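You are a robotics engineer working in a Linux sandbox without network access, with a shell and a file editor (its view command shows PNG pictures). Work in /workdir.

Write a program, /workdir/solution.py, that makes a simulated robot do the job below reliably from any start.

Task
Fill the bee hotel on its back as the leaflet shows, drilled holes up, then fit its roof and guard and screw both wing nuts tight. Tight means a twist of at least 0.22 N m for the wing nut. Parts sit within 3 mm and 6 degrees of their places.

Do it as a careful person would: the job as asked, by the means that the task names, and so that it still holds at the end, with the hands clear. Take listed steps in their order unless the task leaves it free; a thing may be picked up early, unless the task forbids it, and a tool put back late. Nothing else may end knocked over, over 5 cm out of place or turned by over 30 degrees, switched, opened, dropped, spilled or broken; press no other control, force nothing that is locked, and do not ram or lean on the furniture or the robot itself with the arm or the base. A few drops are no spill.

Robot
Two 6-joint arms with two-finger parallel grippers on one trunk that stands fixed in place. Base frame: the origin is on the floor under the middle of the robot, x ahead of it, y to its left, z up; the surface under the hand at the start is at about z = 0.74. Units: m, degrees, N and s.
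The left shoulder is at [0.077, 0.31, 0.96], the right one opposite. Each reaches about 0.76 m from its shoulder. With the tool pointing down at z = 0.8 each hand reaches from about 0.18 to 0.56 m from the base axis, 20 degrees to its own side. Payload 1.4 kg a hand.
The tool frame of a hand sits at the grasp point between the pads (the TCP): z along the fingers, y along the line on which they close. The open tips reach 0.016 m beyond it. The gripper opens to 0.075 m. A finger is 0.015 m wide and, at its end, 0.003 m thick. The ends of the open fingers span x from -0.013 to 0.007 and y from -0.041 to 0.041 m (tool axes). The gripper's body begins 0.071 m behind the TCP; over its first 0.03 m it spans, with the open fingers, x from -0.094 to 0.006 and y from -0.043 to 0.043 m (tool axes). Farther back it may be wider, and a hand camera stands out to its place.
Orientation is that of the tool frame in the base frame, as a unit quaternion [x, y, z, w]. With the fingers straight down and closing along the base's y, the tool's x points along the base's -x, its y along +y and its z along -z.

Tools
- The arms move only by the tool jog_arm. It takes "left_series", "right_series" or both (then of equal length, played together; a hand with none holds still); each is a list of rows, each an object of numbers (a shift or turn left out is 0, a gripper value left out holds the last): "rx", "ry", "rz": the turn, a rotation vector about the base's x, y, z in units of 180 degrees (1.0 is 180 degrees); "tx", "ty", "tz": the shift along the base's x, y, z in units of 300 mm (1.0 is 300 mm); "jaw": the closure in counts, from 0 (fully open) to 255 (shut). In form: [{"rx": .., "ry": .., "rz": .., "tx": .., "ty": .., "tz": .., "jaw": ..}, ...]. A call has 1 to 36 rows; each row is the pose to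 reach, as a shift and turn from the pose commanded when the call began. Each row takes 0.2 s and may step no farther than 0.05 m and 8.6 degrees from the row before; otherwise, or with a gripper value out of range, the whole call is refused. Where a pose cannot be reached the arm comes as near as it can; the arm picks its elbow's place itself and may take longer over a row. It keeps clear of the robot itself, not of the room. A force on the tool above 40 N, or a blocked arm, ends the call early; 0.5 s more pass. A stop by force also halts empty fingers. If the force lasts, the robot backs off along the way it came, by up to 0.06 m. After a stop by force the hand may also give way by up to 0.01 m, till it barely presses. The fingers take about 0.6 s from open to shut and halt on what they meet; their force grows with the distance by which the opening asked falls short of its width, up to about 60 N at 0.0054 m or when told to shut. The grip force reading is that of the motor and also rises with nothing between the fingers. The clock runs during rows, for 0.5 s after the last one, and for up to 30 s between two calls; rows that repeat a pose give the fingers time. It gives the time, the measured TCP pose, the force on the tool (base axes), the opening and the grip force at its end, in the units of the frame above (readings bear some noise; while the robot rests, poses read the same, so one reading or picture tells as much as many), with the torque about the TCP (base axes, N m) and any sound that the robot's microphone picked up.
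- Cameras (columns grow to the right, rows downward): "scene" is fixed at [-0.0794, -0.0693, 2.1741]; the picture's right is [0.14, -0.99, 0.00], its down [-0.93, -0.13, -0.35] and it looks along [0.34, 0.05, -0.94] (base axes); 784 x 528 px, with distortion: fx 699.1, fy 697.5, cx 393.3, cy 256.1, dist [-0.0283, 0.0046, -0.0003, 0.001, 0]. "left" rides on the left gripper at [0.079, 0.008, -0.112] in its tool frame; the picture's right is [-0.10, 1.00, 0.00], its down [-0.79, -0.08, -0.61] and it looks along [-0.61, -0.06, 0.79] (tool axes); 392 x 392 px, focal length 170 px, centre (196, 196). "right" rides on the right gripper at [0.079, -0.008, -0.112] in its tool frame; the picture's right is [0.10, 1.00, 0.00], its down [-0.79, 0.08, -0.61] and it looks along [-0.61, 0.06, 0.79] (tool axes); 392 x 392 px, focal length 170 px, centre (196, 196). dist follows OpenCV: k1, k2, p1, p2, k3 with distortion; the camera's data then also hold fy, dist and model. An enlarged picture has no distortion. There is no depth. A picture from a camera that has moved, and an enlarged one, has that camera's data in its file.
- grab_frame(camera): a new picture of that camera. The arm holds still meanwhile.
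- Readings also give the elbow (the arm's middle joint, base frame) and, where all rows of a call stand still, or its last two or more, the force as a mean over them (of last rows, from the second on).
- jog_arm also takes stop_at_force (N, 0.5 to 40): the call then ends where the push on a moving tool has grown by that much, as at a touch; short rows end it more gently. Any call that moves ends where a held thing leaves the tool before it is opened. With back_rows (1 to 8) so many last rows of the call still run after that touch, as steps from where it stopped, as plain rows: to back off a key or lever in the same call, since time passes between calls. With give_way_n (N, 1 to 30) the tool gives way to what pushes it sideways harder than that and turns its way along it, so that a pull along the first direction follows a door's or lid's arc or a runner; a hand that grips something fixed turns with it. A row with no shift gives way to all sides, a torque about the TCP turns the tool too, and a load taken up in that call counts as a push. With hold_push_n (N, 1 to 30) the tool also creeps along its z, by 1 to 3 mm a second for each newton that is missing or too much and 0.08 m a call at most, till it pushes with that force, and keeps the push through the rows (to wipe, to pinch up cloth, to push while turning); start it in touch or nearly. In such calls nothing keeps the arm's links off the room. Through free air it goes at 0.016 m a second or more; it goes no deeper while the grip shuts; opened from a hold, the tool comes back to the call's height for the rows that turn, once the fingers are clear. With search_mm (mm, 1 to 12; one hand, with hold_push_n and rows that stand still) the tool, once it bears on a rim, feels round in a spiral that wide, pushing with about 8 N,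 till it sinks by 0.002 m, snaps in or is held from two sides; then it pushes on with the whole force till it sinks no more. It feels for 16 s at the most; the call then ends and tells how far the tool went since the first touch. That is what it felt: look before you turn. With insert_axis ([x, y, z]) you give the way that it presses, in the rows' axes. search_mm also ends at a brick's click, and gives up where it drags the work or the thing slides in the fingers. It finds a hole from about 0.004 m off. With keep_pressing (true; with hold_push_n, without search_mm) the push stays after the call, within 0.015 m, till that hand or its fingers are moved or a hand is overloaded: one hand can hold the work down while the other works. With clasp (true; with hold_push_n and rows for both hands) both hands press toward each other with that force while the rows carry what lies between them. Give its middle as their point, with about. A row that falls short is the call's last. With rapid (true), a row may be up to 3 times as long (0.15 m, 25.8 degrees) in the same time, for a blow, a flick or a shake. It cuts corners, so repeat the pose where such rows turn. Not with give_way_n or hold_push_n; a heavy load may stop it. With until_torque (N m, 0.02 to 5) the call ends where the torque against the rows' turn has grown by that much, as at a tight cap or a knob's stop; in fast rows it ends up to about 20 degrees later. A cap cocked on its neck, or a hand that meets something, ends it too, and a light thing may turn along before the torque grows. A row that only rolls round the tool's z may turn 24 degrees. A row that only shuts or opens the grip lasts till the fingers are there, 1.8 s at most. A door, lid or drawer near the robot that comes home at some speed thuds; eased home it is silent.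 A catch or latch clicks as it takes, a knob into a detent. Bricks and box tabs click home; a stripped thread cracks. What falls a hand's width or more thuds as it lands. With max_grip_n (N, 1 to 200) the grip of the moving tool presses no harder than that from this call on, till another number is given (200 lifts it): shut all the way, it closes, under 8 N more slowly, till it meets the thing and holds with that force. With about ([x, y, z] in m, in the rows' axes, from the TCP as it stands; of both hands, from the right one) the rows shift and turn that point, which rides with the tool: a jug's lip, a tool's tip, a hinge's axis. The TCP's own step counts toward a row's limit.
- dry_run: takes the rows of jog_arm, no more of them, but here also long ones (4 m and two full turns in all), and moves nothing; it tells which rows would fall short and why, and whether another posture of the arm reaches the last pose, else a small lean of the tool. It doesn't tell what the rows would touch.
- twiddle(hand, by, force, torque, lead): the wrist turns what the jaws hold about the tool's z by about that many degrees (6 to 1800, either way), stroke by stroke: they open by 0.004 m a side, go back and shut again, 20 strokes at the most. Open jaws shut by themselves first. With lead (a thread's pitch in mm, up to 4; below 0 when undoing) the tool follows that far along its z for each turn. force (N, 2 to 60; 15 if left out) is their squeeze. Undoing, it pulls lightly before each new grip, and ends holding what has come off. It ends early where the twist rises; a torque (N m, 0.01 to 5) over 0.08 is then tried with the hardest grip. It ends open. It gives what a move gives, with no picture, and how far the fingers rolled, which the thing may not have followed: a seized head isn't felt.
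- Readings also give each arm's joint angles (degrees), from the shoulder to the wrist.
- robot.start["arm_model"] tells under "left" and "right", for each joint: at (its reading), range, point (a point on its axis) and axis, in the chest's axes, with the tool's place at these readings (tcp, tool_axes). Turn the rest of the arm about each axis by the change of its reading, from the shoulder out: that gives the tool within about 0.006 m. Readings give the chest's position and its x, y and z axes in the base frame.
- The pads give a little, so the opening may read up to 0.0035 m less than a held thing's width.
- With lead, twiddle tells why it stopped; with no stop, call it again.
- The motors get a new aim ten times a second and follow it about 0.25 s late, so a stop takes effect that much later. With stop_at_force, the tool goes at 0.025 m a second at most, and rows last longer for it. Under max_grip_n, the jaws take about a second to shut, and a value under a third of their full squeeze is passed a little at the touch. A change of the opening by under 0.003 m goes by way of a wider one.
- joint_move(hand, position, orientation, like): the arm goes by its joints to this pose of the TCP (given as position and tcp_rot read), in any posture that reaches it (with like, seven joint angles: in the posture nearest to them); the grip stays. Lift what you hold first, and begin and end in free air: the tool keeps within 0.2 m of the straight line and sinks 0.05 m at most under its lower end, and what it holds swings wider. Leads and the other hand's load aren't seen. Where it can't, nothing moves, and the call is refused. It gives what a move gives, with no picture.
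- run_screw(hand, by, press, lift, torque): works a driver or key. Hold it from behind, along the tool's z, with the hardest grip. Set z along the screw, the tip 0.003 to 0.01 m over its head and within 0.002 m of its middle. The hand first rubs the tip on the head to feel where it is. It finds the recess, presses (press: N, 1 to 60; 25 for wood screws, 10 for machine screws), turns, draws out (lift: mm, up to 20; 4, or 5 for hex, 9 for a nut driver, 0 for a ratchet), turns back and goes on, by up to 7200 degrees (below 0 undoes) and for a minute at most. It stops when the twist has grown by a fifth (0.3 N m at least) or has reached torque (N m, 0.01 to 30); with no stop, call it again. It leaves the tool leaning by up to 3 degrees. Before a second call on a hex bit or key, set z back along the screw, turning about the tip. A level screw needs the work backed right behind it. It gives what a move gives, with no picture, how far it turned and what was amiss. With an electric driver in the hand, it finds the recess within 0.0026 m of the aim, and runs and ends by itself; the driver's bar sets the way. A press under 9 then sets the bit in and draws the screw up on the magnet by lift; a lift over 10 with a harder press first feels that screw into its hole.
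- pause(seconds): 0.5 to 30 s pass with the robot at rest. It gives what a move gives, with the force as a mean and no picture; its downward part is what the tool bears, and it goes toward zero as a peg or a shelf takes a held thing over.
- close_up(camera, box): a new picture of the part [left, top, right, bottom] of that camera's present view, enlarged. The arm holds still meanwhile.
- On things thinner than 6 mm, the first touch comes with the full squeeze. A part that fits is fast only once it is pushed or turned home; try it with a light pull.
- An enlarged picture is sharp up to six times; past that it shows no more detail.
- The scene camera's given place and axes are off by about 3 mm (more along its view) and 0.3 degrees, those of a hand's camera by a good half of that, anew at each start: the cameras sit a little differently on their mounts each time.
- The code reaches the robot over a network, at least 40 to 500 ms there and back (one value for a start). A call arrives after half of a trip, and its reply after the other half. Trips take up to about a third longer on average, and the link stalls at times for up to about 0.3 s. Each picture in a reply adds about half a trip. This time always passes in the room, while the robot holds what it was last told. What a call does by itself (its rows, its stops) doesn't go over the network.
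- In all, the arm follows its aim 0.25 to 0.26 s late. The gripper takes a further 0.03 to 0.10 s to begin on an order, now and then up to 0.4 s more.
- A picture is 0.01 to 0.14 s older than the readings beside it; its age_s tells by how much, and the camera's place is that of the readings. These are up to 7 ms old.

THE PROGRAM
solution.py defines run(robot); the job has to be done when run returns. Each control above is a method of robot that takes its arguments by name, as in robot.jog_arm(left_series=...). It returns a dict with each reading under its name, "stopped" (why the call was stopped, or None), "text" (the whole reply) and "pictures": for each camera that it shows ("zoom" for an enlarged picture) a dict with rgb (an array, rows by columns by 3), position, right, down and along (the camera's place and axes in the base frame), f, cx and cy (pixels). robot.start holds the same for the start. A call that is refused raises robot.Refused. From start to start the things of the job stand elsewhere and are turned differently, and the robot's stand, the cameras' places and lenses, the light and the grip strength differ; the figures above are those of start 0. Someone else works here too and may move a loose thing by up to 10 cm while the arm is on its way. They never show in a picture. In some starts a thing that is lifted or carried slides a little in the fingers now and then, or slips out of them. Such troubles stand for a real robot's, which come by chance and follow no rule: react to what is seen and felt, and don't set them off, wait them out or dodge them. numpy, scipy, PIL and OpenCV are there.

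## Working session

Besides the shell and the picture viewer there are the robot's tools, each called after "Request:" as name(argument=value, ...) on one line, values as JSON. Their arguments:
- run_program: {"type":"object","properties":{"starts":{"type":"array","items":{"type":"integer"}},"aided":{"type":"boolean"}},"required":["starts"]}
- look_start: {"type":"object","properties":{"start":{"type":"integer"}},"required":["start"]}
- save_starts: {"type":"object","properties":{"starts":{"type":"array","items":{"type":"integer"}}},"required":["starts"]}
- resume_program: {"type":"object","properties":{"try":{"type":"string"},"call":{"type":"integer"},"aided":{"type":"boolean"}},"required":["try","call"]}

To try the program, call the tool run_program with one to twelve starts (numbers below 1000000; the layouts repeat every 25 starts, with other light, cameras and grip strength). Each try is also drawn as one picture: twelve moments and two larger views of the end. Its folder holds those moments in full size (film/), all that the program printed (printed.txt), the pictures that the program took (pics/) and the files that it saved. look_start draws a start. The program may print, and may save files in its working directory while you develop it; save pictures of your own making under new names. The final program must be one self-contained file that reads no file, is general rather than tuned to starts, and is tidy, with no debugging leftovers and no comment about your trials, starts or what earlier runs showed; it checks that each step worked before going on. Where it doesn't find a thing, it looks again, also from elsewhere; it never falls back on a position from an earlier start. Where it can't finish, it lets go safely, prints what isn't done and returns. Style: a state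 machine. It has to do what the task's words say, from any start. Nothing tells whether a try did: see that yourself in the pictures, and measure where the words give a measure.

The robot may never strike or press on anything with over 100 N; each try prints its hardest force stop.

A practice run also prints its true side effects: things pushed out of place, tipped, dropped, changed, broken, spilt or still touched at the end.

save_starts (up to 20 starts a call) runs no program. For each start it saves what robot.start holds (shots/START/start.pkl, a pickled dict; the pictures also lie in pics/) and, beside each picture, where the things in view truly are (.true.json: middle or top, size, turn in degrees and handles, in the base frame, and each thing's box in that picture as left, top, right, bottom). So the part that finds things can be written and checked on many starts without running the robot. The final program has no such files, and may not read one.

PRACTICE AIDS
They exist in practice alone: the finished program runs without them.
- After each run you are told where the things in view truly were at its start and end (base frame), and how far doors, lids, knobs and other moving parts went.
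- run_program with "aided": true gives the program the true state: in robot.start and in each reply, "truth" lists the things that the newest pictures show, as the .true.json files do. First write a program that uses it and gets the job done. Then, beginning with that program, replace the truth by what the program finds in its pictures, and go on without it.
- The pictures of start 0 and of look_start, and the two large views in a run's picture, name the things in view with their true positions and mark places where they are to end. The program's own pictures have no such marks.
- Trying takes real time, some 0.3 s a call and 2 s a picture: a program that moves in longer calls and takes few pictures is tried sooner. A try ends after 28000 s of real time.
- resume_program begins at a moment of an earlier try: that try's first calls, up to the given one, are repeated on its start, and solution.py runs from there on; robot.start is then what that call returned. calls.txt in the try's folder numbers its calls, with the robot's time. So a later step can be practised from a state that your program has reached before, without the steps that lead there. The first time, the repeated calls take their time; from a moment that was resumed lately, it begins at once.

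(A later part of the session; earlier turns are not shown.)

```bash
cd /workdir && cat src/planner.py src/world.py
```

```text
from world import *

HOVER, LOOK_HEIGHT = 0.04, 0.011
SPARE_GAPS, RELEASE_GAP = (0.022, 0.011), 0.009
REGRIP_COST, MISFIT_COST = 9.0, 2.0
SMALL = 0.035
COMPARTMENTS = [(a * 0.055, b * 0.045, 0) for a in (-1, 1) for b in (-1, 1)]


class Goals:
    """Poses at which a thing may be let go, with what each costs and the things that lie in its way."""

    def __init__(self, poses, costs, place=None, blockers=None):
        self.poses, self.costs, self.place = np.array(poses).reshape(-1, 4, 4), np.array(costs, float), place
        self.blockers = blockers or [[]] * len(self.costs)


class Transfer:
    """One pick and one release. `frame` is the thing's own frame turned by a symmetry, `hand` the tool's pose in it."""

    def __init__(self, arm, thing, grip, frame, hand, gap, release):
        self.arm, self.thing, self.grip, self.frame, self.hand, self.gap = arm, thing, grip, frame, hand, gap
        self.release, self.cost, self.blockers = release, release.cost, list(release.blockers)

    @property
    def T(self):
        return self.thing.T @ self.frame @ self.hand


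class Release:
    """Where a held thing is to be let go: in its place, or on the table when that is None."""

    def __init__(self, cost=np.inf, T=None, place=None, gap=None, blockers=()):
        self.cost, self.T, self.place, self.gap, self.blockers = cost, T, place, gap, blockers


def way_out(hands):
    """The direction in which open fingers leave a thing: upward, along their pads."""
    closing = hands[..., :3, 1]
    up = Z - closing * closing[..., 2:]
    return up / np.linalg.norm(up, axis=-1, keepdims=True).clip(1e-6)


def lean_of(hands):
    return np.degrees(np.arccos(np.clip(-hands[..., 2, 2], -1, 1)))


def strain(arm, hands, lift, easy_lean, most_lean):
    """What each tool pose costs the arm, which also has to reach it lifted; infinite where it can't."""
    cost, lean = np.full(hands.shape[:-2], np.inf), lean_of(hands)
    keep = lean < most_lean
    q = arm.joints(hands[keep])
    margin = np.minimum(joint_margin(q), joint_margin(arm.joints(shifted(hands[keep], lift * Z))))
    cost[keep] = np.where(margin > 2.5, excess(-margin, -14, 7) + (q[:, 5] / 150) ** 2 + (lean[keep] / easy_lean) ** 2, np.inf)
    return cost


def cheapest(costs, count):
    order = np.argsort(costs, axis=None)[:count]
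    return order[np.isfinite(costs.ravel()[order])]


class Planner:
    """Chooses the arm, the grip and the goal for the next move of a thing."""

    def __init__(self, world, arms):
        self.world, self.arms, self.failures, self.settled = world, arms, [], None

    def shun(self, hand):
        """Make poses like this one, at which a step has failed, dearer."""
        self.failures.append(hand)

    def shunned(self, hands):
        cost = np.zeros(hands.shape[:-2])
        for failed in self.failures:
            near = np.linalg.norm(hands[..., :3, 3] - failed[:3, 3], axis=-1) < 0.025
            cost += 2.0 * near * ((hands[..., :3, :3] * failed[:3, :3]).sum((-1, -2)) > 2.85)
        return cost

    def insertions(self, thing, place):
        seat = self.world.one(CASE).T @ place.T
        others = [other for other in self.world.without(thing, *self.world.hotel()) if other.kind is not TRUNK]
        cost, blockers = self.world.crowding(shifted(seat, 0.003 * Z)[None], thing.shape.spheres, others, roomy=0.004)
        poses = [shifted(seat, height * Z) @ same for height in place.releases for same in place.turns]
        heights = np.array(place.releases)
        costs = np.repeat(cost + 60 * heights + excess(heights, place.catches[-1] - 0.0035, 0.002), len(place.turns))
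        return Goals(poses, costs, place, blockers * len(poses))

    def rests(self, arm, thing):
        """Ways to set a thing down: upright, or if need be lying with its top toward the arm."""
        kind, poses, costs = thing.kind, [], []
        tilts = (0, -12, 12, -22, 22) if kind is NUT else (0,)
        standing = [(turn(X, tilt), range(0, 360, 15), REGRIP_COST + abs(tilt) / 15) for tilt in tilts]
        lying = [(R @ same, None, 2.5 * REGRIP_COST) for R, _, _ in kind.postures[1:] for same in (UPRIGHT, turn(Z, 180))]
        for postures in (standing, lying):
            radius = max((np.linalg.norm(((kind.shape.corners - kind.shape.middle) @ R.T)[:, :2], axis=1).max()
                          for R, _, _ in postures), default=0)
            for spot, spot_cost in self.world.spots(arm, thing, min(radius, SMALL), 6 if radius < SMALL else 40) if postures else ():
                for R, yaws, cost in postures:
                    facing = heading(ARM_BASE[arm.side] - spot) - heading(R[:, 2])
                    for yaw in yaws or facing + np.arange(-45, 46, 15):
                        poses.append(kind.resting(turn(Z, yaw) @ R, *spot))
                        costs.append(cost + spot_cost)
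        goals = Goals(poses, costs)
        if poses and kind.shape.radius > 1.5 * SMALL:
            others = self.world.without(thing)
            room = gaps(shifted(goals.poses, 0.003 * Z), kind.shape.spheres, others + self.world.reserved)
            room[:, :len(others)] += FAR_OFF * np.array([other.kind in GROUND for other in others]) * (room[:, :len(others)] > 0)
            goals.costs += np.where(room.min(1) > 0.006, REGRIP_COST + excess(-room.min(1), -0.02, 0.008), np.inf)
        return goals

    def pick_costs(self, arm, thing):
        """The tool poses for each grip, symmetry and skew, and what each costs before looking at the room."""
        kind = thing.kind
        hands = thing.T @ kind.symmetries[:, None] @ np.array([grip.skewed for grip in kind.grips])[:, None]
        costs = strain(arm, hands, 0.03, 35, 80) + (SKEWS / 9) ** 2 + (SKEWS != 0) + self.shunned(hands)
        return hands, costs + np.array([grip.cost for grip in kind.grips])[:, None, None]

    def roof_costs(self, poses):
        """For each pose of the case, the strain of bringing the roof there; it is too large to be set down on the way."""
        best = np.full(len(poses), 30.0 * len(self.world.loose(ROOF)))
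        for roof in self.world.loose(ROOF):
            for arm in self.arms:
                picks = self.pick_costs(arm, roof)[1].min((1, 2))
                usable = cheapest(picks, 60)
                hands = poses[:, None] @ ROOF_PLACE.T @ np.array([grip.T for grip in ROOF.grips])[usable]
                costs = picks[usable] + strain(arm, hands, ROOF_PLACE.entry + LOOK_HEIGHT + 0.015, 15, 30)
                best = np.minimum(best, costs.min(1, initial=np.inf))
        return best

    def site_costs(self, poses):
        """How well the case would stand at each pose for the rest of the job, and what lies in its way there."""
        def farthest(side, points):
            return np.linalg.norm(carried(poses, points)[..., :2] - ARM_BASE[side][:2], axis=-1).max(-1)

        world = self.world
        cost = excess(farthest("left", COMPARTMENTS), 0.46, 0.04) + excess(farthest("right", COMPARTMENTS), 0.48, 0.06)
        cost += excess(farthest("right", [(0, 0.125, 0)]), 0.47, 0.04)
        for stud in (vec(STUD_X, 0, 0), vec(-STUD_X, 0, 0)):
            cost += excess(np.minimum(*(farthest(side, [stud]) for side in ARM_BASE)), 0.43, 0.015)
        feet = CASE.shape.spheres[CASE.shape.spheres[:, 2] < 0.02] + (0, 0, 0.001, 0)
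        eaves = placed(ROOF_PLACE.T, ROOF.shape.spheres[ROOF.shape.spheres[:, 2] < 0.02])
        for spheres, inset, scale in ((feet, 0.025, 0.012), (eaves, 0.005, 0.02)):
            front = carried(inv(world.one(BENCH).T) @ poses, spheres[:, :3])[..., 0].min(-1)
            cost += excess(TABLE_FRONT - front, -inset, scale)
        others = world.without(*world.hotel())
        large = [other for other in others if other.kind in (*GROUND, LEAFLET, ROOF, GUARD)]
        small = [other for other in others if other not in large and other.kind not in FIXED]
        blockers = [[] for _ in poses]
        for part in np.array_split(cheapest(cost, 900), 9):
            if len(part):
                room = gaps(poses[part], np.vstack([feet, eaves]), large).min(1)
                cost[part] += np.where(room > 0.004, excess(-room, -0.02, 0.009), np.inf)
                room = gaps(poses[part], feet, small, 0.05)
                cost[part] += np.where(room < 0.015, 6.0, excess(-room, -0.05, 0.025)).sum(1)
                for k, row in zip(part, room < 0.015):
                    blockers[k] = [small[j] for j in np.flatnonzero(row)] or None
                cost[part] += self.roof_costs(poses[part])
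        cost[[row == [] for row in blockers]] = np.inf
        return cost, [row or [] for row in blockers]

    def sites(self):
        """The best poses for the case in the lane between the tray and the parts board."""
        case, bench = self.world.one(CASE), self.world.one(BENCH)
        places = [apply(bench.T, (x, y, 0))[:2] for x in np.arange(-0.11, 0.03, 0.015) for y in np.arange(-0.345, -0.23, 0.015)]
        turns = np.array([turn(Z, heading(bench.T[:, 0]) + yaw) for yaw in range(0, 360, 30)])
        poses = np.array([pose(R, (*place, TABLE)) for R in turns for place in places])
        cost, blockers = self.site_costs(poses)
        best = cheapest(cost + (1 - poses[:, :3, 0] @ case.T[:3, 0]), 60)
        return Goals(poses[best], cost[best], None, [blockers[k] for k in best])

    def better_sites(self):
        """The sites to which the case should be moved; None if it may stay, which holds until it is found elsewhere."""
        case = self.world.one(CASE)
        if self.settled is None or norm(difference(case.T, self.settled) * np.repeat([1, 0.1], 3)) > 0.02:
            sites, bother = self.sites(), 4 if self.world.hotel() == [case] else 15
            if sites.costs.min(initial=np.inf) + bother < self.site_costs(case.T[None])[0][0]:
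                return sites
            self.settled = case.T
        return None

    def goal_strain(self, arm, goals, hand):
        """The cost of each goal for a thing held with the tool at `hand` in its frame, before looking at the room."""
        hands = goals.poses @ hand
        costs = goals.costs + self.shunned(hands)
        if arm.load is not None:
            costs += (3 - (hands[:, :3, :3] * arm.T[:3, :3]).sum((1, 2))) / 8
            costs += 0 if goals.place is None else MISFIT_COST * arm.load.misfits
        if goals.place is None:
            return costs + strain(arm, hands, HOVER, 35, 70)
        return costs + strain(arm, hands, goals.place.entry + LOOK_HEIGHT, 15, 33)

    def release(self, arm, thing, hand, width, options):
        """The best of the goals for a thing held with the tool at `hand` in its frame."""
        best = Release()
        others = self.world.without(*self.world.hotel()) if thing.kind is CASE else self.world.without(thing)
        for goals in options:
            costs = self.goal_strain(arm, goals, hand)
            chosen = cheapest(costs, 100)
            if len(chosen) and costs[chosen[0]] < best.cost:
                gap = min(width + (RELEASE_GAP if goals.place else SPARE_GAPS[0]), FULL_GAP)
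                crowding, blockers = self.world.crowding(goals.poses[chosen] @ hand, arm.spheres(gap), others,
                                                         roomy=0.005 if goals.place else ROOMY)
                if arm.load is not None:
                    crowding[[bool(goals.blockers[k] + row) for k, row in zip(chosen, blockers)]] = np.inf
                k = np.argmin(costs[chosen] + crowding)
                if costs[chosen[k]] + crowding[k] < best.cost:
                    best = Release(costs[chosen[k]] + crowding[k], goals.poses[chosen[k]], goals.place, gap,
                                   goals.blockers[chosen[k]] + blockers[k])
        return best

    def transfer(self, arm, thing, options, limit):
        """The cheapest pick and release by this arm, if there is one under the limit."""
        kind, best = thing.kind, None
        hands, picks = self.pick_costs(arm, thing)
        bounds = picks.min((1, 2))
        for k in np.flatnonzero(bounds < limit):
            bounds[k] += min(self.goal_strain(arm, goals, kind.grips[k].T).min(initial=np.inf) for goals in options)
        for k in np.argsort(bounds):
            if bounds[k] >= limit:
                break
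            grip, chosen = kind.grips[k], cheapest(picks[k], 60)
            release = self.release(arm, thing, grip.T, grip.width, options)
            for gap in sorted({min(grip.width + spare, FULL_GAP) for spare in SPARE_GAPS}, reverse=True):
                if release.cost + picks[k].min() >= limit:
                    break
                crowding, blockers = self.world.crowding(hands[k].reshape(-1, 4, 4)[chosen], arm.spheres(gap), self.world.without(), thing)
                costs = picks[k].ravel()[chosen] + crowding + release.cost
                j = np.argmin(costs)
                if costs[j] < limit:
                    same, skew = divmod(chosen[j], len(SKEWS))
                    best = Transfer(arm, thing, grip, kind.symmetries[same], grip.skewed[skew], gap, release)
                    best.cost = limit = costs[j]
                    best.blockers += blockers[j]
        return best

    def options(self, arm, thing, place, sites):
        """The goals for a thing: its place, if that is due, and spots on the table; for the case, its sites."""
        if thing.kind is CASE:
            return [sites]
        return ([self.insertions(thing, place)] if place else []) + [self.rests(arm, thing)]

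    def best(self, things, place=None, sites=None):
        """The cheapest transfer of any of the things, by either arm."""
        best = None
        pairs = [(norm((thing.middle - ARM_BASE[arm.side])[:2]), thing, arm) for thing in things for arm in self.arms]
        pairs = sorted((entry for entry in pairs if entry[0] < 0.79), key=lambda entry: abs(entry[0] - 0.35))
        for direct in (True, False) if place else (False,):
            for _, thing, arm in pairs:
                limit = best.cost if best else 200.0
                if direct or limit > REGRIP_COST + 2:
                    options = [self.insertions(thing, place)] if direct else self.options(arm, thing, None, sites)
                    best = self.transfer(arm, thing, options, limit) or best
        return best
from find import *
from arm import *
import collections

TOUCHING, ROOMY, FAR_OFF = 0.002, 0.012, 0.03
BLOCKER_COST = 15.0
UNSEEN_TOP = TABLE + 0.078
PROBE = 0.008


def gaps(poses, spheres, bodies, most=FAR_OFF):
    """For each pose of the spheres, their least distance to each body, up to `most`."""
    centres = carried(poses, spheres[:, :3]).reshape(-1, 3)
    radii = np.tile(spheres[:, 3], len(poses))
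    low, high, reach = centres.min(0), centres.max(0), most + spheres[:, 3].max()
    found = np.full((len(poses), len(bodies)), most)
    for k, body in enumerate(bodies):
        if norm(body.middle - body.middle.clip(low, high)) < body.shape.radius + reach:
            local = body.local(centres)
            near = np.flatnonzero((np.abs(local - body.shape.middle) - body.shape.half).max(1) < radii + most)
            for part in np.array_split(near, len(near) // 8000 + 1) if len(near) else ():
                np.minimum.at(found[:, k], part // len(spheres), body.shape.distance(local[part]) - radii[part])
    return found


def lowest(poses, spheres):
    return (carried(poses, spheres[:, :3])[..., 2] - spheres[:, 3]).min(-1)


class World:
    """All that is known of the table: the things on it and the room between them."""

    def __init__(self):
        self.things = [Thing(TRUNK, np.eye(4))]
        self.in_hand, self.reserved = [], []

    def one(self, kind):
        return next((thing for thing in self.things if thing.kind is kind), None)

    def loose(self, kind):
        return [thing for thing in self.things if thing.kind is kind and thing.seat is None]

    def hotel(self):
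        """The case and the parts fitted to it."""
        return [thing for thing in self.things if thing.kind is CASE or thing.seat is not None]

    def landmark(self):
        """The piece by which the hotel is seen best."""
        return next((part for part in self.hotel() if part.kind is GUARD), self.one(CASE))

    def missing(self, wanted):
        return wanted - collections.Counter(thing.kind for thing in self.things if thing.seat is None)

    def without(self, *things):
        """What stands on the table, but for these things."""
        return [thing for thing in self.things if thing not in things and thing not in self.in_hand]

    def known(self, *but):
        return self.without(self.one(TRUNK), *but)

    def solids(self, *but):
        """The things that can hide others."""
        return [thing for thing in self.known(*but) if thing.kind not in GROUND]

    def take(self, thing):
        self.in_hand = self.hotel() if thing.kind is CASE else [thing]

    def put(self, thing, T):
        self.in_hand = []
        self.move(thing, T)

    def forget(self, thing):
        self.in_hand = []
        self.things = self.without(thing)

    def reserve(self, site):
        """Keep the room free that the case and its roof take at this pose."""
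        self.reserved = [Body(CASE.shape, site), Body(ROOF.shape, site @ ROOF_PLACE.T)]

    def move(self, thing, T):
        """Note a thing's new pose; the parts of the hotel go together."""
        case = self.one(CASE)
        if thing.seat is not None:
            thing, T = case, T @ inv(thing.seat)
        thing.T = T
        for part in self.things:
            if part.seat is not None:
                part.T = case.T @ part.seat

    def crowding(self, poses, spheres, others, target=None, roomy=ROOMY):
        """What it costs to be at each pose among the others, and which loose ones would first have to go.

        The thing to be gripped may be approached very closely, and the table and the tray may be grazed."""
        room = np.column_stack([gaps(poses, spheres, others, roomy), lowest(poses, spheres) - TABLE])
        room += TOUCHING * np.array([2 * (other.kind in GROUND) + (other is target) for other in others] + [2])
        stays = np.array([other.kind in (*FIXED, CASE) or other.seat is not None or other is target for other in others] + [True])
        blocked = room < TOUCHING
        cost = excess(-room.clip(TOUCHING), -roomy, 0.45 * roomy).sum(1) + BLOCKER_COST * blocked.sum(1)
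        cost[(blocked & stays).any(1)] = np.inf
        return cost, [[others[k] for k in np.flatnonzero(row)] for row in blocked[:, :-1]]

    def spots(self, arm, thing, radius, count):
        """Level, free places in easy reach of the arm where a thing of this radius can be set down, with their costs."""
        x, y = np.meshgrid(np.arange(0.2, 0.64, 0.012), np.arange(-0.72, 0.72, 0.012))
        points = np.stack([x.ravel(), y.ravel(), np.full(x.size, TABLE)], 1)
        away = np.linalg.norm((points - ARM_BASE[arm.side])[:, :2], axis=1)
        x, y, _ = self.one(BENCH).local(points).T
        keep = (np.abs(away - 0.41) < 0.17) & (np.minimum(x - TABLE_FRONT, np.minimum(TABLE_LEFT - y, y - TABLE_RIGHT)) > radius + 0.03)
        points, cost = points[keep], excess(np.abs(away[keep] - 0.37), 0.03, 0.05)
        ground = [other for other in self.things if other.kind in GROUND]
        for slab in ground:
            points[(np.abs(slab.local(points)[:, :2]) < np.subtract(TRAY_HALF, radius + PROBE)).all(1), 2] = TRAY
        steps = np.linspace(-radius, radius, round(radius / PROBE) + 2)
        disc = np.array([(a, b, PROBE + 0.001, PROBE) for a in steps for b in steps if math.hypot(a, b) < radius + PROBE])
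        poses = shifted(np.eye(4), points)
        cost[gaps(poses, disc, ground, 0.001).min(1) < 0] = np.inf
        others = [other for other in self.solids(thing) if other.seat is None] + self.reserved
        room = gaps(poses, vec(0, 0, 0.01, radius)[None], others, 0.07).min(1)
        cost += np.where(room > 0.015, excess(-room, -0.07, 0.025), np.inf)
        found = []
        while len(found) < count and np.isfinite(cost).any():
            best = np.argmin(cost)
            found.append((points[best], cost[best]))
            cost[np.linalg.norm(points - points[best], axis=1) < 0.045] = np.inf
        return found

    def route(self, arm, goal, gap=None, more=()):
        """Corners of a way for the arm to these joint angles: up, across above everything, and down. None if there is none."""
        if joint_margin(goal) < -1:
            return None
        spheres, others = arm.outline(max(arm.gap, gap or 0)), [*self.without(), *more]
        level = TABLE + 0.03 if self.one(CASE) in self.in_hand else UNSEEN_TOP
        middle = arm.station(0.3, -MIRROR[arm.side] * heading(arm.tool((arm.q + goal) / 2)[:3, 3] - ARM_BASE[arm.side]), 20, 1.12)
        for height in level + np.arange(0.008, 0.16, 0.015):
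            up, down = rise(arm, arm.q, spheres, height), rise(arm, goal, spheres, height)[::-1]
            for detour in ([], [middle]):
                poses = np.array([arm.tool(q) for q in joint_steps([up[-1], *detour, down[0]])])
                room = gaps(poses, spheres, others)
                needed = [min(0.018, room[0, k] - 0.002, room[-1, k] - 0.002) if other.kind in (*FIXED, WRIST) else 0.018
                          for k, other in enumerate(others)]
                if lowest(poses, spheres).min() > level and (room > needed).all():
                    return up[1:] + detour + down
        return None


def rise(arm, q, spheres, height):
    """Joint angles from q straight up till the spheres are above the height; the hand leans out where it has to."""
    corners, T = [q], arm.tool(q)
    across = cross(unit((T[:3, 3] - ARM_BASE[arm.side]) * (1, 1, 0)), Z)
    while lowest(T, spheres) < height - 0.001:
        T = shifted(T, min(0.025, height - lowest(T, spheres)) * Z)
        poses = np.array([turned(T, turn(across, lean), T[:3, 3]) for lean in range(0, 25, 3)])
        reached = np.flatnonzero(joint_margin(arm.joints(poses)) > 1.5)
        if not len(reached):
            break
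        T = poses[reached[0]]
        corners.append(arm.joints(T))
    return corners
```

```bash
cd /workdir && cat src/find.py src/fit.py
```

```text
from plan import *

FIELD = (vec(0.17, -0.74), vec(0.87, 0.74))
LEVEL_STEP = TRAY - TABLE
VIEW_SLACK = 0.0015


class Thing(Body):
    """One of the things on the table, where it was last seen. A fitted part has its seat in the case's frame."""

    def __init__(self, kind, T, quality=1.0):
        super().__init__(kind.shape, T)
        self.kind, self.quality, self.seat = kind, quality, None

    @property
    def support(self):
        """The height at which a piece of the hotel rests."""
        return TABLE if self.seat is None else TABLE + self.seat[2, 3]


@functools.lru_cache(None)
def outline(kind, posture):
    """What shows from above at a posture's level, from the middle: its sides (points and directions) and its faces."""
    R, _, level = kind.postures[posture]
    T = kind.resting(R, 0, 0, 0)
    eye = apply(inv(T), 50 * Z)
    points, tangents = kind.shape.edges(eye)
    keep = (kind.shape.entry(eye, points, -0.0003) >= 1) & (np.abs(tangents @ R[2]) < 0.5)
    points, tangents = apply(T, points[keep]), tangents[keep] @ R.T
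    keep = np.abs(points[:, 2] - level) < 0.0095
    points, angles = points[keep], np.degrees(np.arctan2(tangents[keep, 1], tangents[keep, 0]))
    lengthwise = np.abs(wrap(angles, 180)) < 45
    sides = [lengthwise, ~lengthwise]
    if kind.shape.radius < 0.05:
        sides = [side & (way * points[:, 1 - k] > 0) for k, side in enumerate(sides) for way in (-1, 1)]
    steps = np.linspace(-kind.shape.radius, kind.shape.radius, 45)
    grid = np.stack([*(a.ravel() for a in np.meshgrid(steps, steps)), np.full(len(steps) ** 2, max(level - 0.004, 0.001))], 1)
    grid = grid[(Body(kind.shape, T).distance(grid) < 0) & (np.linalg.norm(grid[:, None] - points, axis=2).min(1) < 0.02)]
    return [(some(points[side], 80), some(angles[side], 80)) for side in sides if side.any()], some(grid, 40)


def best_views(views, body, others, count):
    """The sharpest pictures of a body, each from a place of its own."""
    probes = apply(body.T, some(body.shape.points, 20))
    ranked = []
    for view in views:
        sight = body.middle - view.eye
        uv = view.project(probes)
        inside = ((uv > 0) & (uv < view.size)).all(1).mean()
        if inside > 0.2:
            ranked.append((inside ** 3 * math.sqrt(view.f) * -sight[2] / norm(sight) ** 3, view))
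    ranked = sorted(ranked, key=lambda entry: -entry[0])[:4 * count]
    ranked = sorted(((worth * view.shows(probes, others).mean() ** 2, view) for worth, view in ranked), key=lambda entry: -entry[0])
    chosen = []
    for worth, view in ranked:
        if worth > 0.2 / count * ranked[0][0] and all(norm(view.eye - other.eye) > 0.02 for other in chosen):
            chosen.append(view)
    return chosen[:count]


def overlap(a, b, depth=0.003):
    """Whether two bodies take the same room."""
    if norm(a.middle - b.middle) > a.shape.radius + b.shape.radius:
        return False
    return any(other.distance(np.vstack([apply(one.T, one.shape.points), one.middle])).min() < -depth
               for one, other in ((a, b), (b, a)))


def has_room(thing, others):
    return not any(overlap(thing, other) for other in others if other.kind not in GROUND)


def tint_seen(views, thing, others):
    """How far the thing's surface shows the tint of its kind; glints count little."""
    shares = []
    for view in views:
        points = apply(thing.T, visible_edges(view, thing, others)[0])
        if len(points) > 4:
            u, v = np.clip(view.project(thing.middle + 0.75 * (points - thing.middle)), 0, view.size - 1).astype(int).T
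            weights = np.where(view.tone[v, u].min(1) > 0.76, 0.3, 1.0)
            shares.append(np.average(tint_share(view.tone[v, u], thing.kind.tint), weights=weights))
    return (np.mean(shares) + max(shares)) / 2 if shares else 0.0


class Finder:
    """Finds things in a set of pictures: outlines laid on plans suggest places, edge fits confirm them."""

    def __init__(self, views, low=FIELD[0], high=FIELD[1], cell=0.0015):
        self.views, self.low, self.high, self.cell, self.plans = views, low, high, cell, {}

    def plan(self, z):
        step = round((z - TABLE - 0.002) / LEVEL_STEP)
        if step not in self.plans:
            self.plans[step] = Plan(self.views, TABLE + 0.002 + step * LEVEL_STEP, self.low, self.high, self.cell)
        return self.plans[step]

    def open_ground(self, plan, kind, support, known):
        """1 where the thing's middle may be when it rests at this height, else 0."""
        ground = np.ones(plan.x.shape, np.float32)
        inside = -ground
        for case in (thing for thing in known if thing.kind is CASE and support > TRAY):
            plan.blank(ground, case)
            return 1 - ground
        for thing in known:
            if thing.kind not in (BENCH, BOARD):
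                plan.blank(ground, thing)
                continue
            x, y = (np.float32(a * plan.x[:, :1] + c) + np.float32(b * plan.y[:1]) for a, b, _, c in inv(thing.T)[:2])
            inside = np.maximum(inside, np.minimum(TRAY_HALF[0] - np.abs(x), TRAY_HALF[1] - np.abs(y)))
            if thing.kind is BENCH:
                front, left = {LEAFLET: (0.2, 0.1), BOARD: (TABLE_FRONT + 0.17, -0.45)}.get(kind, (TABLE_FRONT, TABLE_LEFT))
                ground[(x < front - 0.005) | (y > left - 0.02) | (y < TABLE_RIGHT + 0.02)] = 0
        return ground * (inside > -0.6 * kind.shape.radius if support == TRAY else inside < 0.3 * kind.shape.radius)

    def suggestions(self, kind, known, count, supports=(TABLE, TRAY)):
        """For each posture the poses at which the outline is met best, on all its sides."""
        found = []
        for posture, (R, yaws, level) in enumerate(kind.postures):
            sides, faces = outline(kind, posture)
            here = []
            for support in supports if kind.shape.radius < 0.15 else (TABLE,):
                plan = self.plan(support + level)
                along = functools.lru_cache(None)(plan.along)
                tint = None if kind.tint is None else plan.tinted(kind.tint)
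                best, which = np.full(plan.x.shape, -1, np.float32), np.zeros(plan.x.shape, np.float32)
                for yaw in yaws:
                    spin = turn(Z, yaw).T
                    scores = [plan.mean_over([along(round((a + yaw) / 12) * 12 % 180) for a in angles], points @ spin)
                              for points, angles in sides]
                    score = (sum(scores) / len(scores) + functools.reduce(np.minimum, scores)) / 2
                    if tint is not None:
                        score += 0.5 * plan.mean_over([tint] * len(faces), faces @ spin)
                    which[score > best] = yaw
                    best = np.maximum(best, score)
                best *= self.open_ground(plan, kind, support, known)
                here += [(score, kind.resting(turn(Z, which[at]) @ R, *plan.place(at)[:2], support))
                         for score, at in peaks(best, max(0.008, 0.07 * kind.shape.radius) / self.cell, count) if score > 0]
            found += sorted(here, key=lambda entry: -entry[0])[:count]
        return found

    def confirm(self, kind, T, known, thorough=False):
        """The thing as the sharpest pictures show it near this pose: flat on what is under it, or else tilted.

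        Being thorough means trying a nut at every turn, and a block or log leaning every way."""
        guess = Body(kind.shape, T)
        solid = [thing for thing in known if thing.kind not in (BENCH, BOARD)]
        fixed = kind in (BENCH, BOARD, LEAFLET)
        views = best_views(self.views, guess, solid, 8 if fixed else 4)
        if not views:
            return Thing(kind, T, 0.0)
        reach = min(0.008, 0.2 * kind.shape.radius)
        top = vec(*guess.middle[:2], guess.corners[:, 2].max())

        def fitted(start, up, tilt):
            prior = spread(0.008, up, tilt, 8, pivot=top - T[:3, 3])
            fit = fit_edges(views, kind.shape, start, prior, reach, solid, slack=VIEW_SLACK)
            return fit_edges(views, kind.shape, start, prior, reach, solid, fit.T, VIEW_SLACK) if fit.quality > 0.4 else fit

        spins = range(0, 180 if T[2, 2] > 0.9 else 360, 20) if thorough and kind is NUT else [0]
        best = max((fitted(turned(T, turn(Z, spin), top), 0.0007, 0.3) for spin in spins), key=lambda fit: fit.quality)
        if not fixed and best.quality > 0.3 and len(views) > 1:
            tilts = [turn(turn(Z, way) @ X, 13) for way in range(0, 360, 60) if thorough and kind in DRILLED]
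            tilted = max((fitted(turned(best.T, R, top), 0.004, 6) for R in [np.eye(3)] + tilts), key=lambda fit: fit.quality)
            if tilted.quality > best.quality + 0.06:
                best = tilted
        thing = Thing(kind, best.T, best.quality * min(1.0, best.seen / 0.5) - 0.12 * (len(views) == 1))
        if kind.tint is not None and kind.shape.radius < 0.05:
            thing.quality += 0.6 * (min(tint_seen(views, thing, solid), 0.8) - 0.7)
        return thing

    def sole(self, kind, known, count=5):
        """The best match for a large thing of which there is just one."""
        found = [(score, self.confirm(kind, T, known)) for score, T in self.suggestions(kind, known, count)]
        return max(found, key=lambda entry: entry[0] + entry[1].quality, default=(0, None))[1]

    def again(self, thing, known, hotel=()):
        """The best match for a thing that was seen near here before. A piece of the hotel takes the others along."""
        def confirmed(T, thorough):
            riders = [Thing(part.kind, T @ inv(thing.T) @ part.T) for part in hotel if part is not thing]
            return self.confirm(thing.kind, T, known + riders, thorough)

        found = [confirmed(thing.T, False)]
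        if found[0].quality < 0.72:
            for _, T in self.suggestions(thing.kind, known, 3, (thing.support,) if hotel else (TABLE, TRAY)):
                reversed_ = hotel and T[:3, 0] @ thing.T[:3, 0] < 0
                found.append(confirmed(T @ pose(turn(Z, 180)) if reversed_ else T, True))
        return max(found, key=lambda match: match.quality)

    def small(self, wanted, known, supports=(TABLE, TRAY)):
        """Up to the wanted number of each kind. Clear matches come first and then hide the doubtful ones."""
        found = []
        for least, more in ((0.74, 3), (0.64, 6), (0.54, 10))[:3 if TABLE in supports else 2]:
            candidates = []
            for kind, count in wanted.items():
                missing = count - sum(thing.kind is kind for thing in found)
                tried = []
                suggested = self.suggestions(kind, known + found, 2 * missing + more, supports) if missing else ()
                for _, T in sorted(suggested, key=lambda entry: -entry[0]):
                    guess = Body(kind.shape, T)
                    if not any(norm((guess.middle - other.middle)[:2]) < 0.005 and T[2, 2] == other.T[2, 2]
                               and abs(T[2, 3] - other.T[2, 3]) < 0.012 for other in tried):
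                        tried.append(guess)
                        candidates.append(self.confirm(kind, T, known + found, more > 3 and len(tried) <= missing + 3))
            for thing in sorted(candidates, key=lambda thing: -thing.quality):
                if (thing.quality > least and sum(other.kind is thing.kind for other in found) < wanted[thing.kind]
                        and has_room(thing, known + found)):
                    found.append(thing)
        return found

    def specks(self, known):
        """Places on the table where something shows besides the known things, the plainest first."""
        plan = Plan(self.views, TRAY + 0.002, self.low, self.high, self.cell, [thing for thing in known if thing.kind not in GROUND])
        ground = np.maximum(*(self.open_ground(plan, NUT, support, known) for support in (TABLE, TRAY)))
        return [plan.place(at) + 0.007 * Z for score, at in peaks(plan.detail() * ground, 0.04 / self.cell, 40) if score > 0.35]
from cam import *

EDGE_SHARING = 4


def spread(across, up, tilt, spin, axes=np.eye(3), pivot=np.zeros(3)):
    """How well a pose is known beforehand, as an information matrix.

    The figures are metres and degrees along the given axes, and hold for the point at `pivot` from its origin."""
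    sigma = np.concatenate([np.broadcast_to(across, 2), [up], np.radians([*np.broadcast_to(tilt, 2), spin])])
    frame = np.kron(np.eye(2), axes)
    frame[3:, :3] = np.cross(pivot, axes.T).T
    return frame @ np.diag(sigma ** -2.0) @ frame.T


class Fit(Body):
    """A shape laid on its edges in pictures: `quality` is the share of them that were met, `seen` the share in view."""

    def __init__(self, shape, T, quality=0.0, seen=0.0, information=None):
        super().__init__(shape, T)
        self.quality, self.seen, self.information = quality, seen, information


def visible_edges(view, body, others):
    """The body's edge points and directions that the picture can show, and their share of all that face the eye."""
    eye = body.local(view.eye)
    points, tangents = body.shape.edges(eye)
    facing = body.shape.entry(eye, points, -0.0003) >= 1
    sight = (points - eye) / np.linalg.norm(points - eye, axis=1)[:, None]
    facing &= np.abs((sight * tangents).sum(1)) < 0.97
    points, tangents = points[facing], tangents[facing]
    world = apply(body.T, points)
    shown = view.shows(world, others)
    return points[shown], tangents[shown], float(shown.mean())


def edge_peaks(view, uv, normals, reach):
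    """Along each normal: the offsets of the sharp edges within reach, and how much each one counts."""
    steps = np.arange(-reach - 3, reach + 3.01, 0.5, dtype=np.float32)
    along = np.stack([normals[:, 1], -normals[:, 0]], 1)
    grid = (uv[:, None] + normals[:, None] * steps[None, :, None]).astype(np.float32)
    slopes = []
    for k in (-1.3, 1.3):
        line = cv2.remap(view.tone, grid + (k * along[:, None]).astype(np.float32), None, cv2.INTER_LINEAR,
                         borderMode=cv2.BORDER_REPLICATE)
        slopes.append(line[:, 2:] - line[:, :-2])
    slope = np.sqrt(np.maximum((slopes[0] * slopes[1]).sum(2), 0))
    before, here, after = slope[:, 3:-5], slope[:, 4:-4], slope[:, 5:-3]
    sharp = np.maximum(here - 0.6 * np.minimum(slope[:, :-8], slope[:, 8:]), 0) * ((here >= after) & (here > before))
    offsets = steps[5:-5] + 0.25 * np.clip((before - after) / np.minimum(before - 2 * here + after, -1e-9), -1, 1)
    best = np.argsort(-sharp, axis=1)[:, :4]
    sharp = np.take_along_axis(sharp, best, 1)
    return np.take_along_axis(offsets, best, 1), sharp ** 2 / (sharp ** 2 + 0.014 ** 2) * (1 + np.minimum(sharp, 0.1) * 3)


def fit_edges(views, shape, guess, prior, reach, others=(), start=None, slack=0.0):
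    """Move the shape from its guessed pose, by up to about `reach` metres, onto the edges in the pictures.

    `slack` is the distance, or for each picture one, by which it may be off to the side."""
    T, asides = guess if start is None else start, np.zeros(2 * len(views))
    belief = np.eye(6 + len(asides))
    belief[:6, :6] = prior
    for stage in (1.0, 0.5, 0.0):
        rows, offsets, weights, widths, seen = [], [], [], [], 0.0
        for k, (view, loose) in enumerate(zip(views, np.broadcast_to(slack, len(views)))):
            points, tangents, share = visible_edges(view, Body(shape, T), others)
            seen = max(seen, share)
            if len(points) < 4:
                continue
            world = apply(T, points)
            uv, normals, pull = view.across(world, tangents @ T[:3, :3].T)
            scale = np.median(np.linalg.norm(pull, axis=1))
            finest = math.hypot(0.75, 0.25 * loose * scale)
            pixels = float(np.clip(stage * reach * scale, 3 * finest, 24))
            found = edge_peaks(view, uv + loose * scale * asides[2 * k:2 * k + 2], normals, round(pixels))
            own = np.zeros((len(uv), len(asides)))
            own[:, 2 * k:2 * k + 2] = loose * scale * normals
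            rows.append(np.hstack([pull, np.cross(world - T[:3, 3], pull), own]))
            offsets.append(found[0])
            weights.append(found[1])
            widths.append(np.tile([pixels, finest], (len(uv), 1)))
        if not rows:
            return Fit(shape, T)
        rows, offsets, weights, widths = (np.concatenate(a) for a in (rows, offsets, weights, widths))
        step, back = np.zeros(len(belief)), np.append(difference(guess, T), -asides)
        for narrow in (0.6, 0.45, 0.3, 0.22, 0.15):
            sigma = np.maximum(widths[:, 0] * narrow, widths[:, 1])
            votes = weights * np.exp(-0.5 * ((offsets - (rows @ step)[:, None]) / sigma[:, None]) ** 2)
            total = votes.sum(1)
            trust = total / (total + 0.25) / sigma ** 2 / EDGE_SHARING
            information = rows.T @ (rows * trust[:, None])
            target = (votes * offsets).sum(1) / (total + 1e-9)
            step = np.linalg.solve(information + belief, rows.T @ (trust * target) + belief @ back)
        T, asides = nudged(T, step[:6]), asides + step[6:]
    return Fit(shape, T, float(np.minimum(votes.max(1), 1).mean()), seen, information[:6, :6])


def sweep(view, body, others, reach):
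    """The body's pose after the level shift, within reach, that lays its edges best on the picture's."""
    points, tangents, _ = visible_edges(view, body, others)
    if len(points) < 8:
        return body.T
    world = apply(body.T, points)
    uv, normals, pull = view.across(world, tangents @ body.T[:3, :3].T)
    step = max(reach / 12, 1.2 / np.median(np.linalg.norm(pull, axis=1)))
    steps = np.arange(-int(reach / step), int(reach / step) + 1) * step
    shifts = np.array([(x, y, 0) for x in steps for y in steps])
    grid = view.project(world + shifts[:, None]).astype(np.float32)
    soft = cv2.GaussianBlur(view.tone, (0, 0), 0.5 * step * np.median(np.linalg.norm(pull, axis=1)))
    dx, dy = (cv2.remap(cv2.Sobel(soft, cv2.CV_32F, *order, scale=0.25), grid, None, cv2.INTER_LINEAR)
              for order in ((1, 0), (0, 1)))
    across = ((dx * normals[:, :1] + dy * normals[:, 1:]) ** 2).sum(2)
    total = (dx * dx + dy * dy).sum(2)
    score = ((2 * across - total) / (total + 0.03 ** 2)).mean(1) - 0.03 * (shifts ** 2).sum(1) / reach ** 2
    return shifted(body.T, shifts[np.argmax(score)])
```

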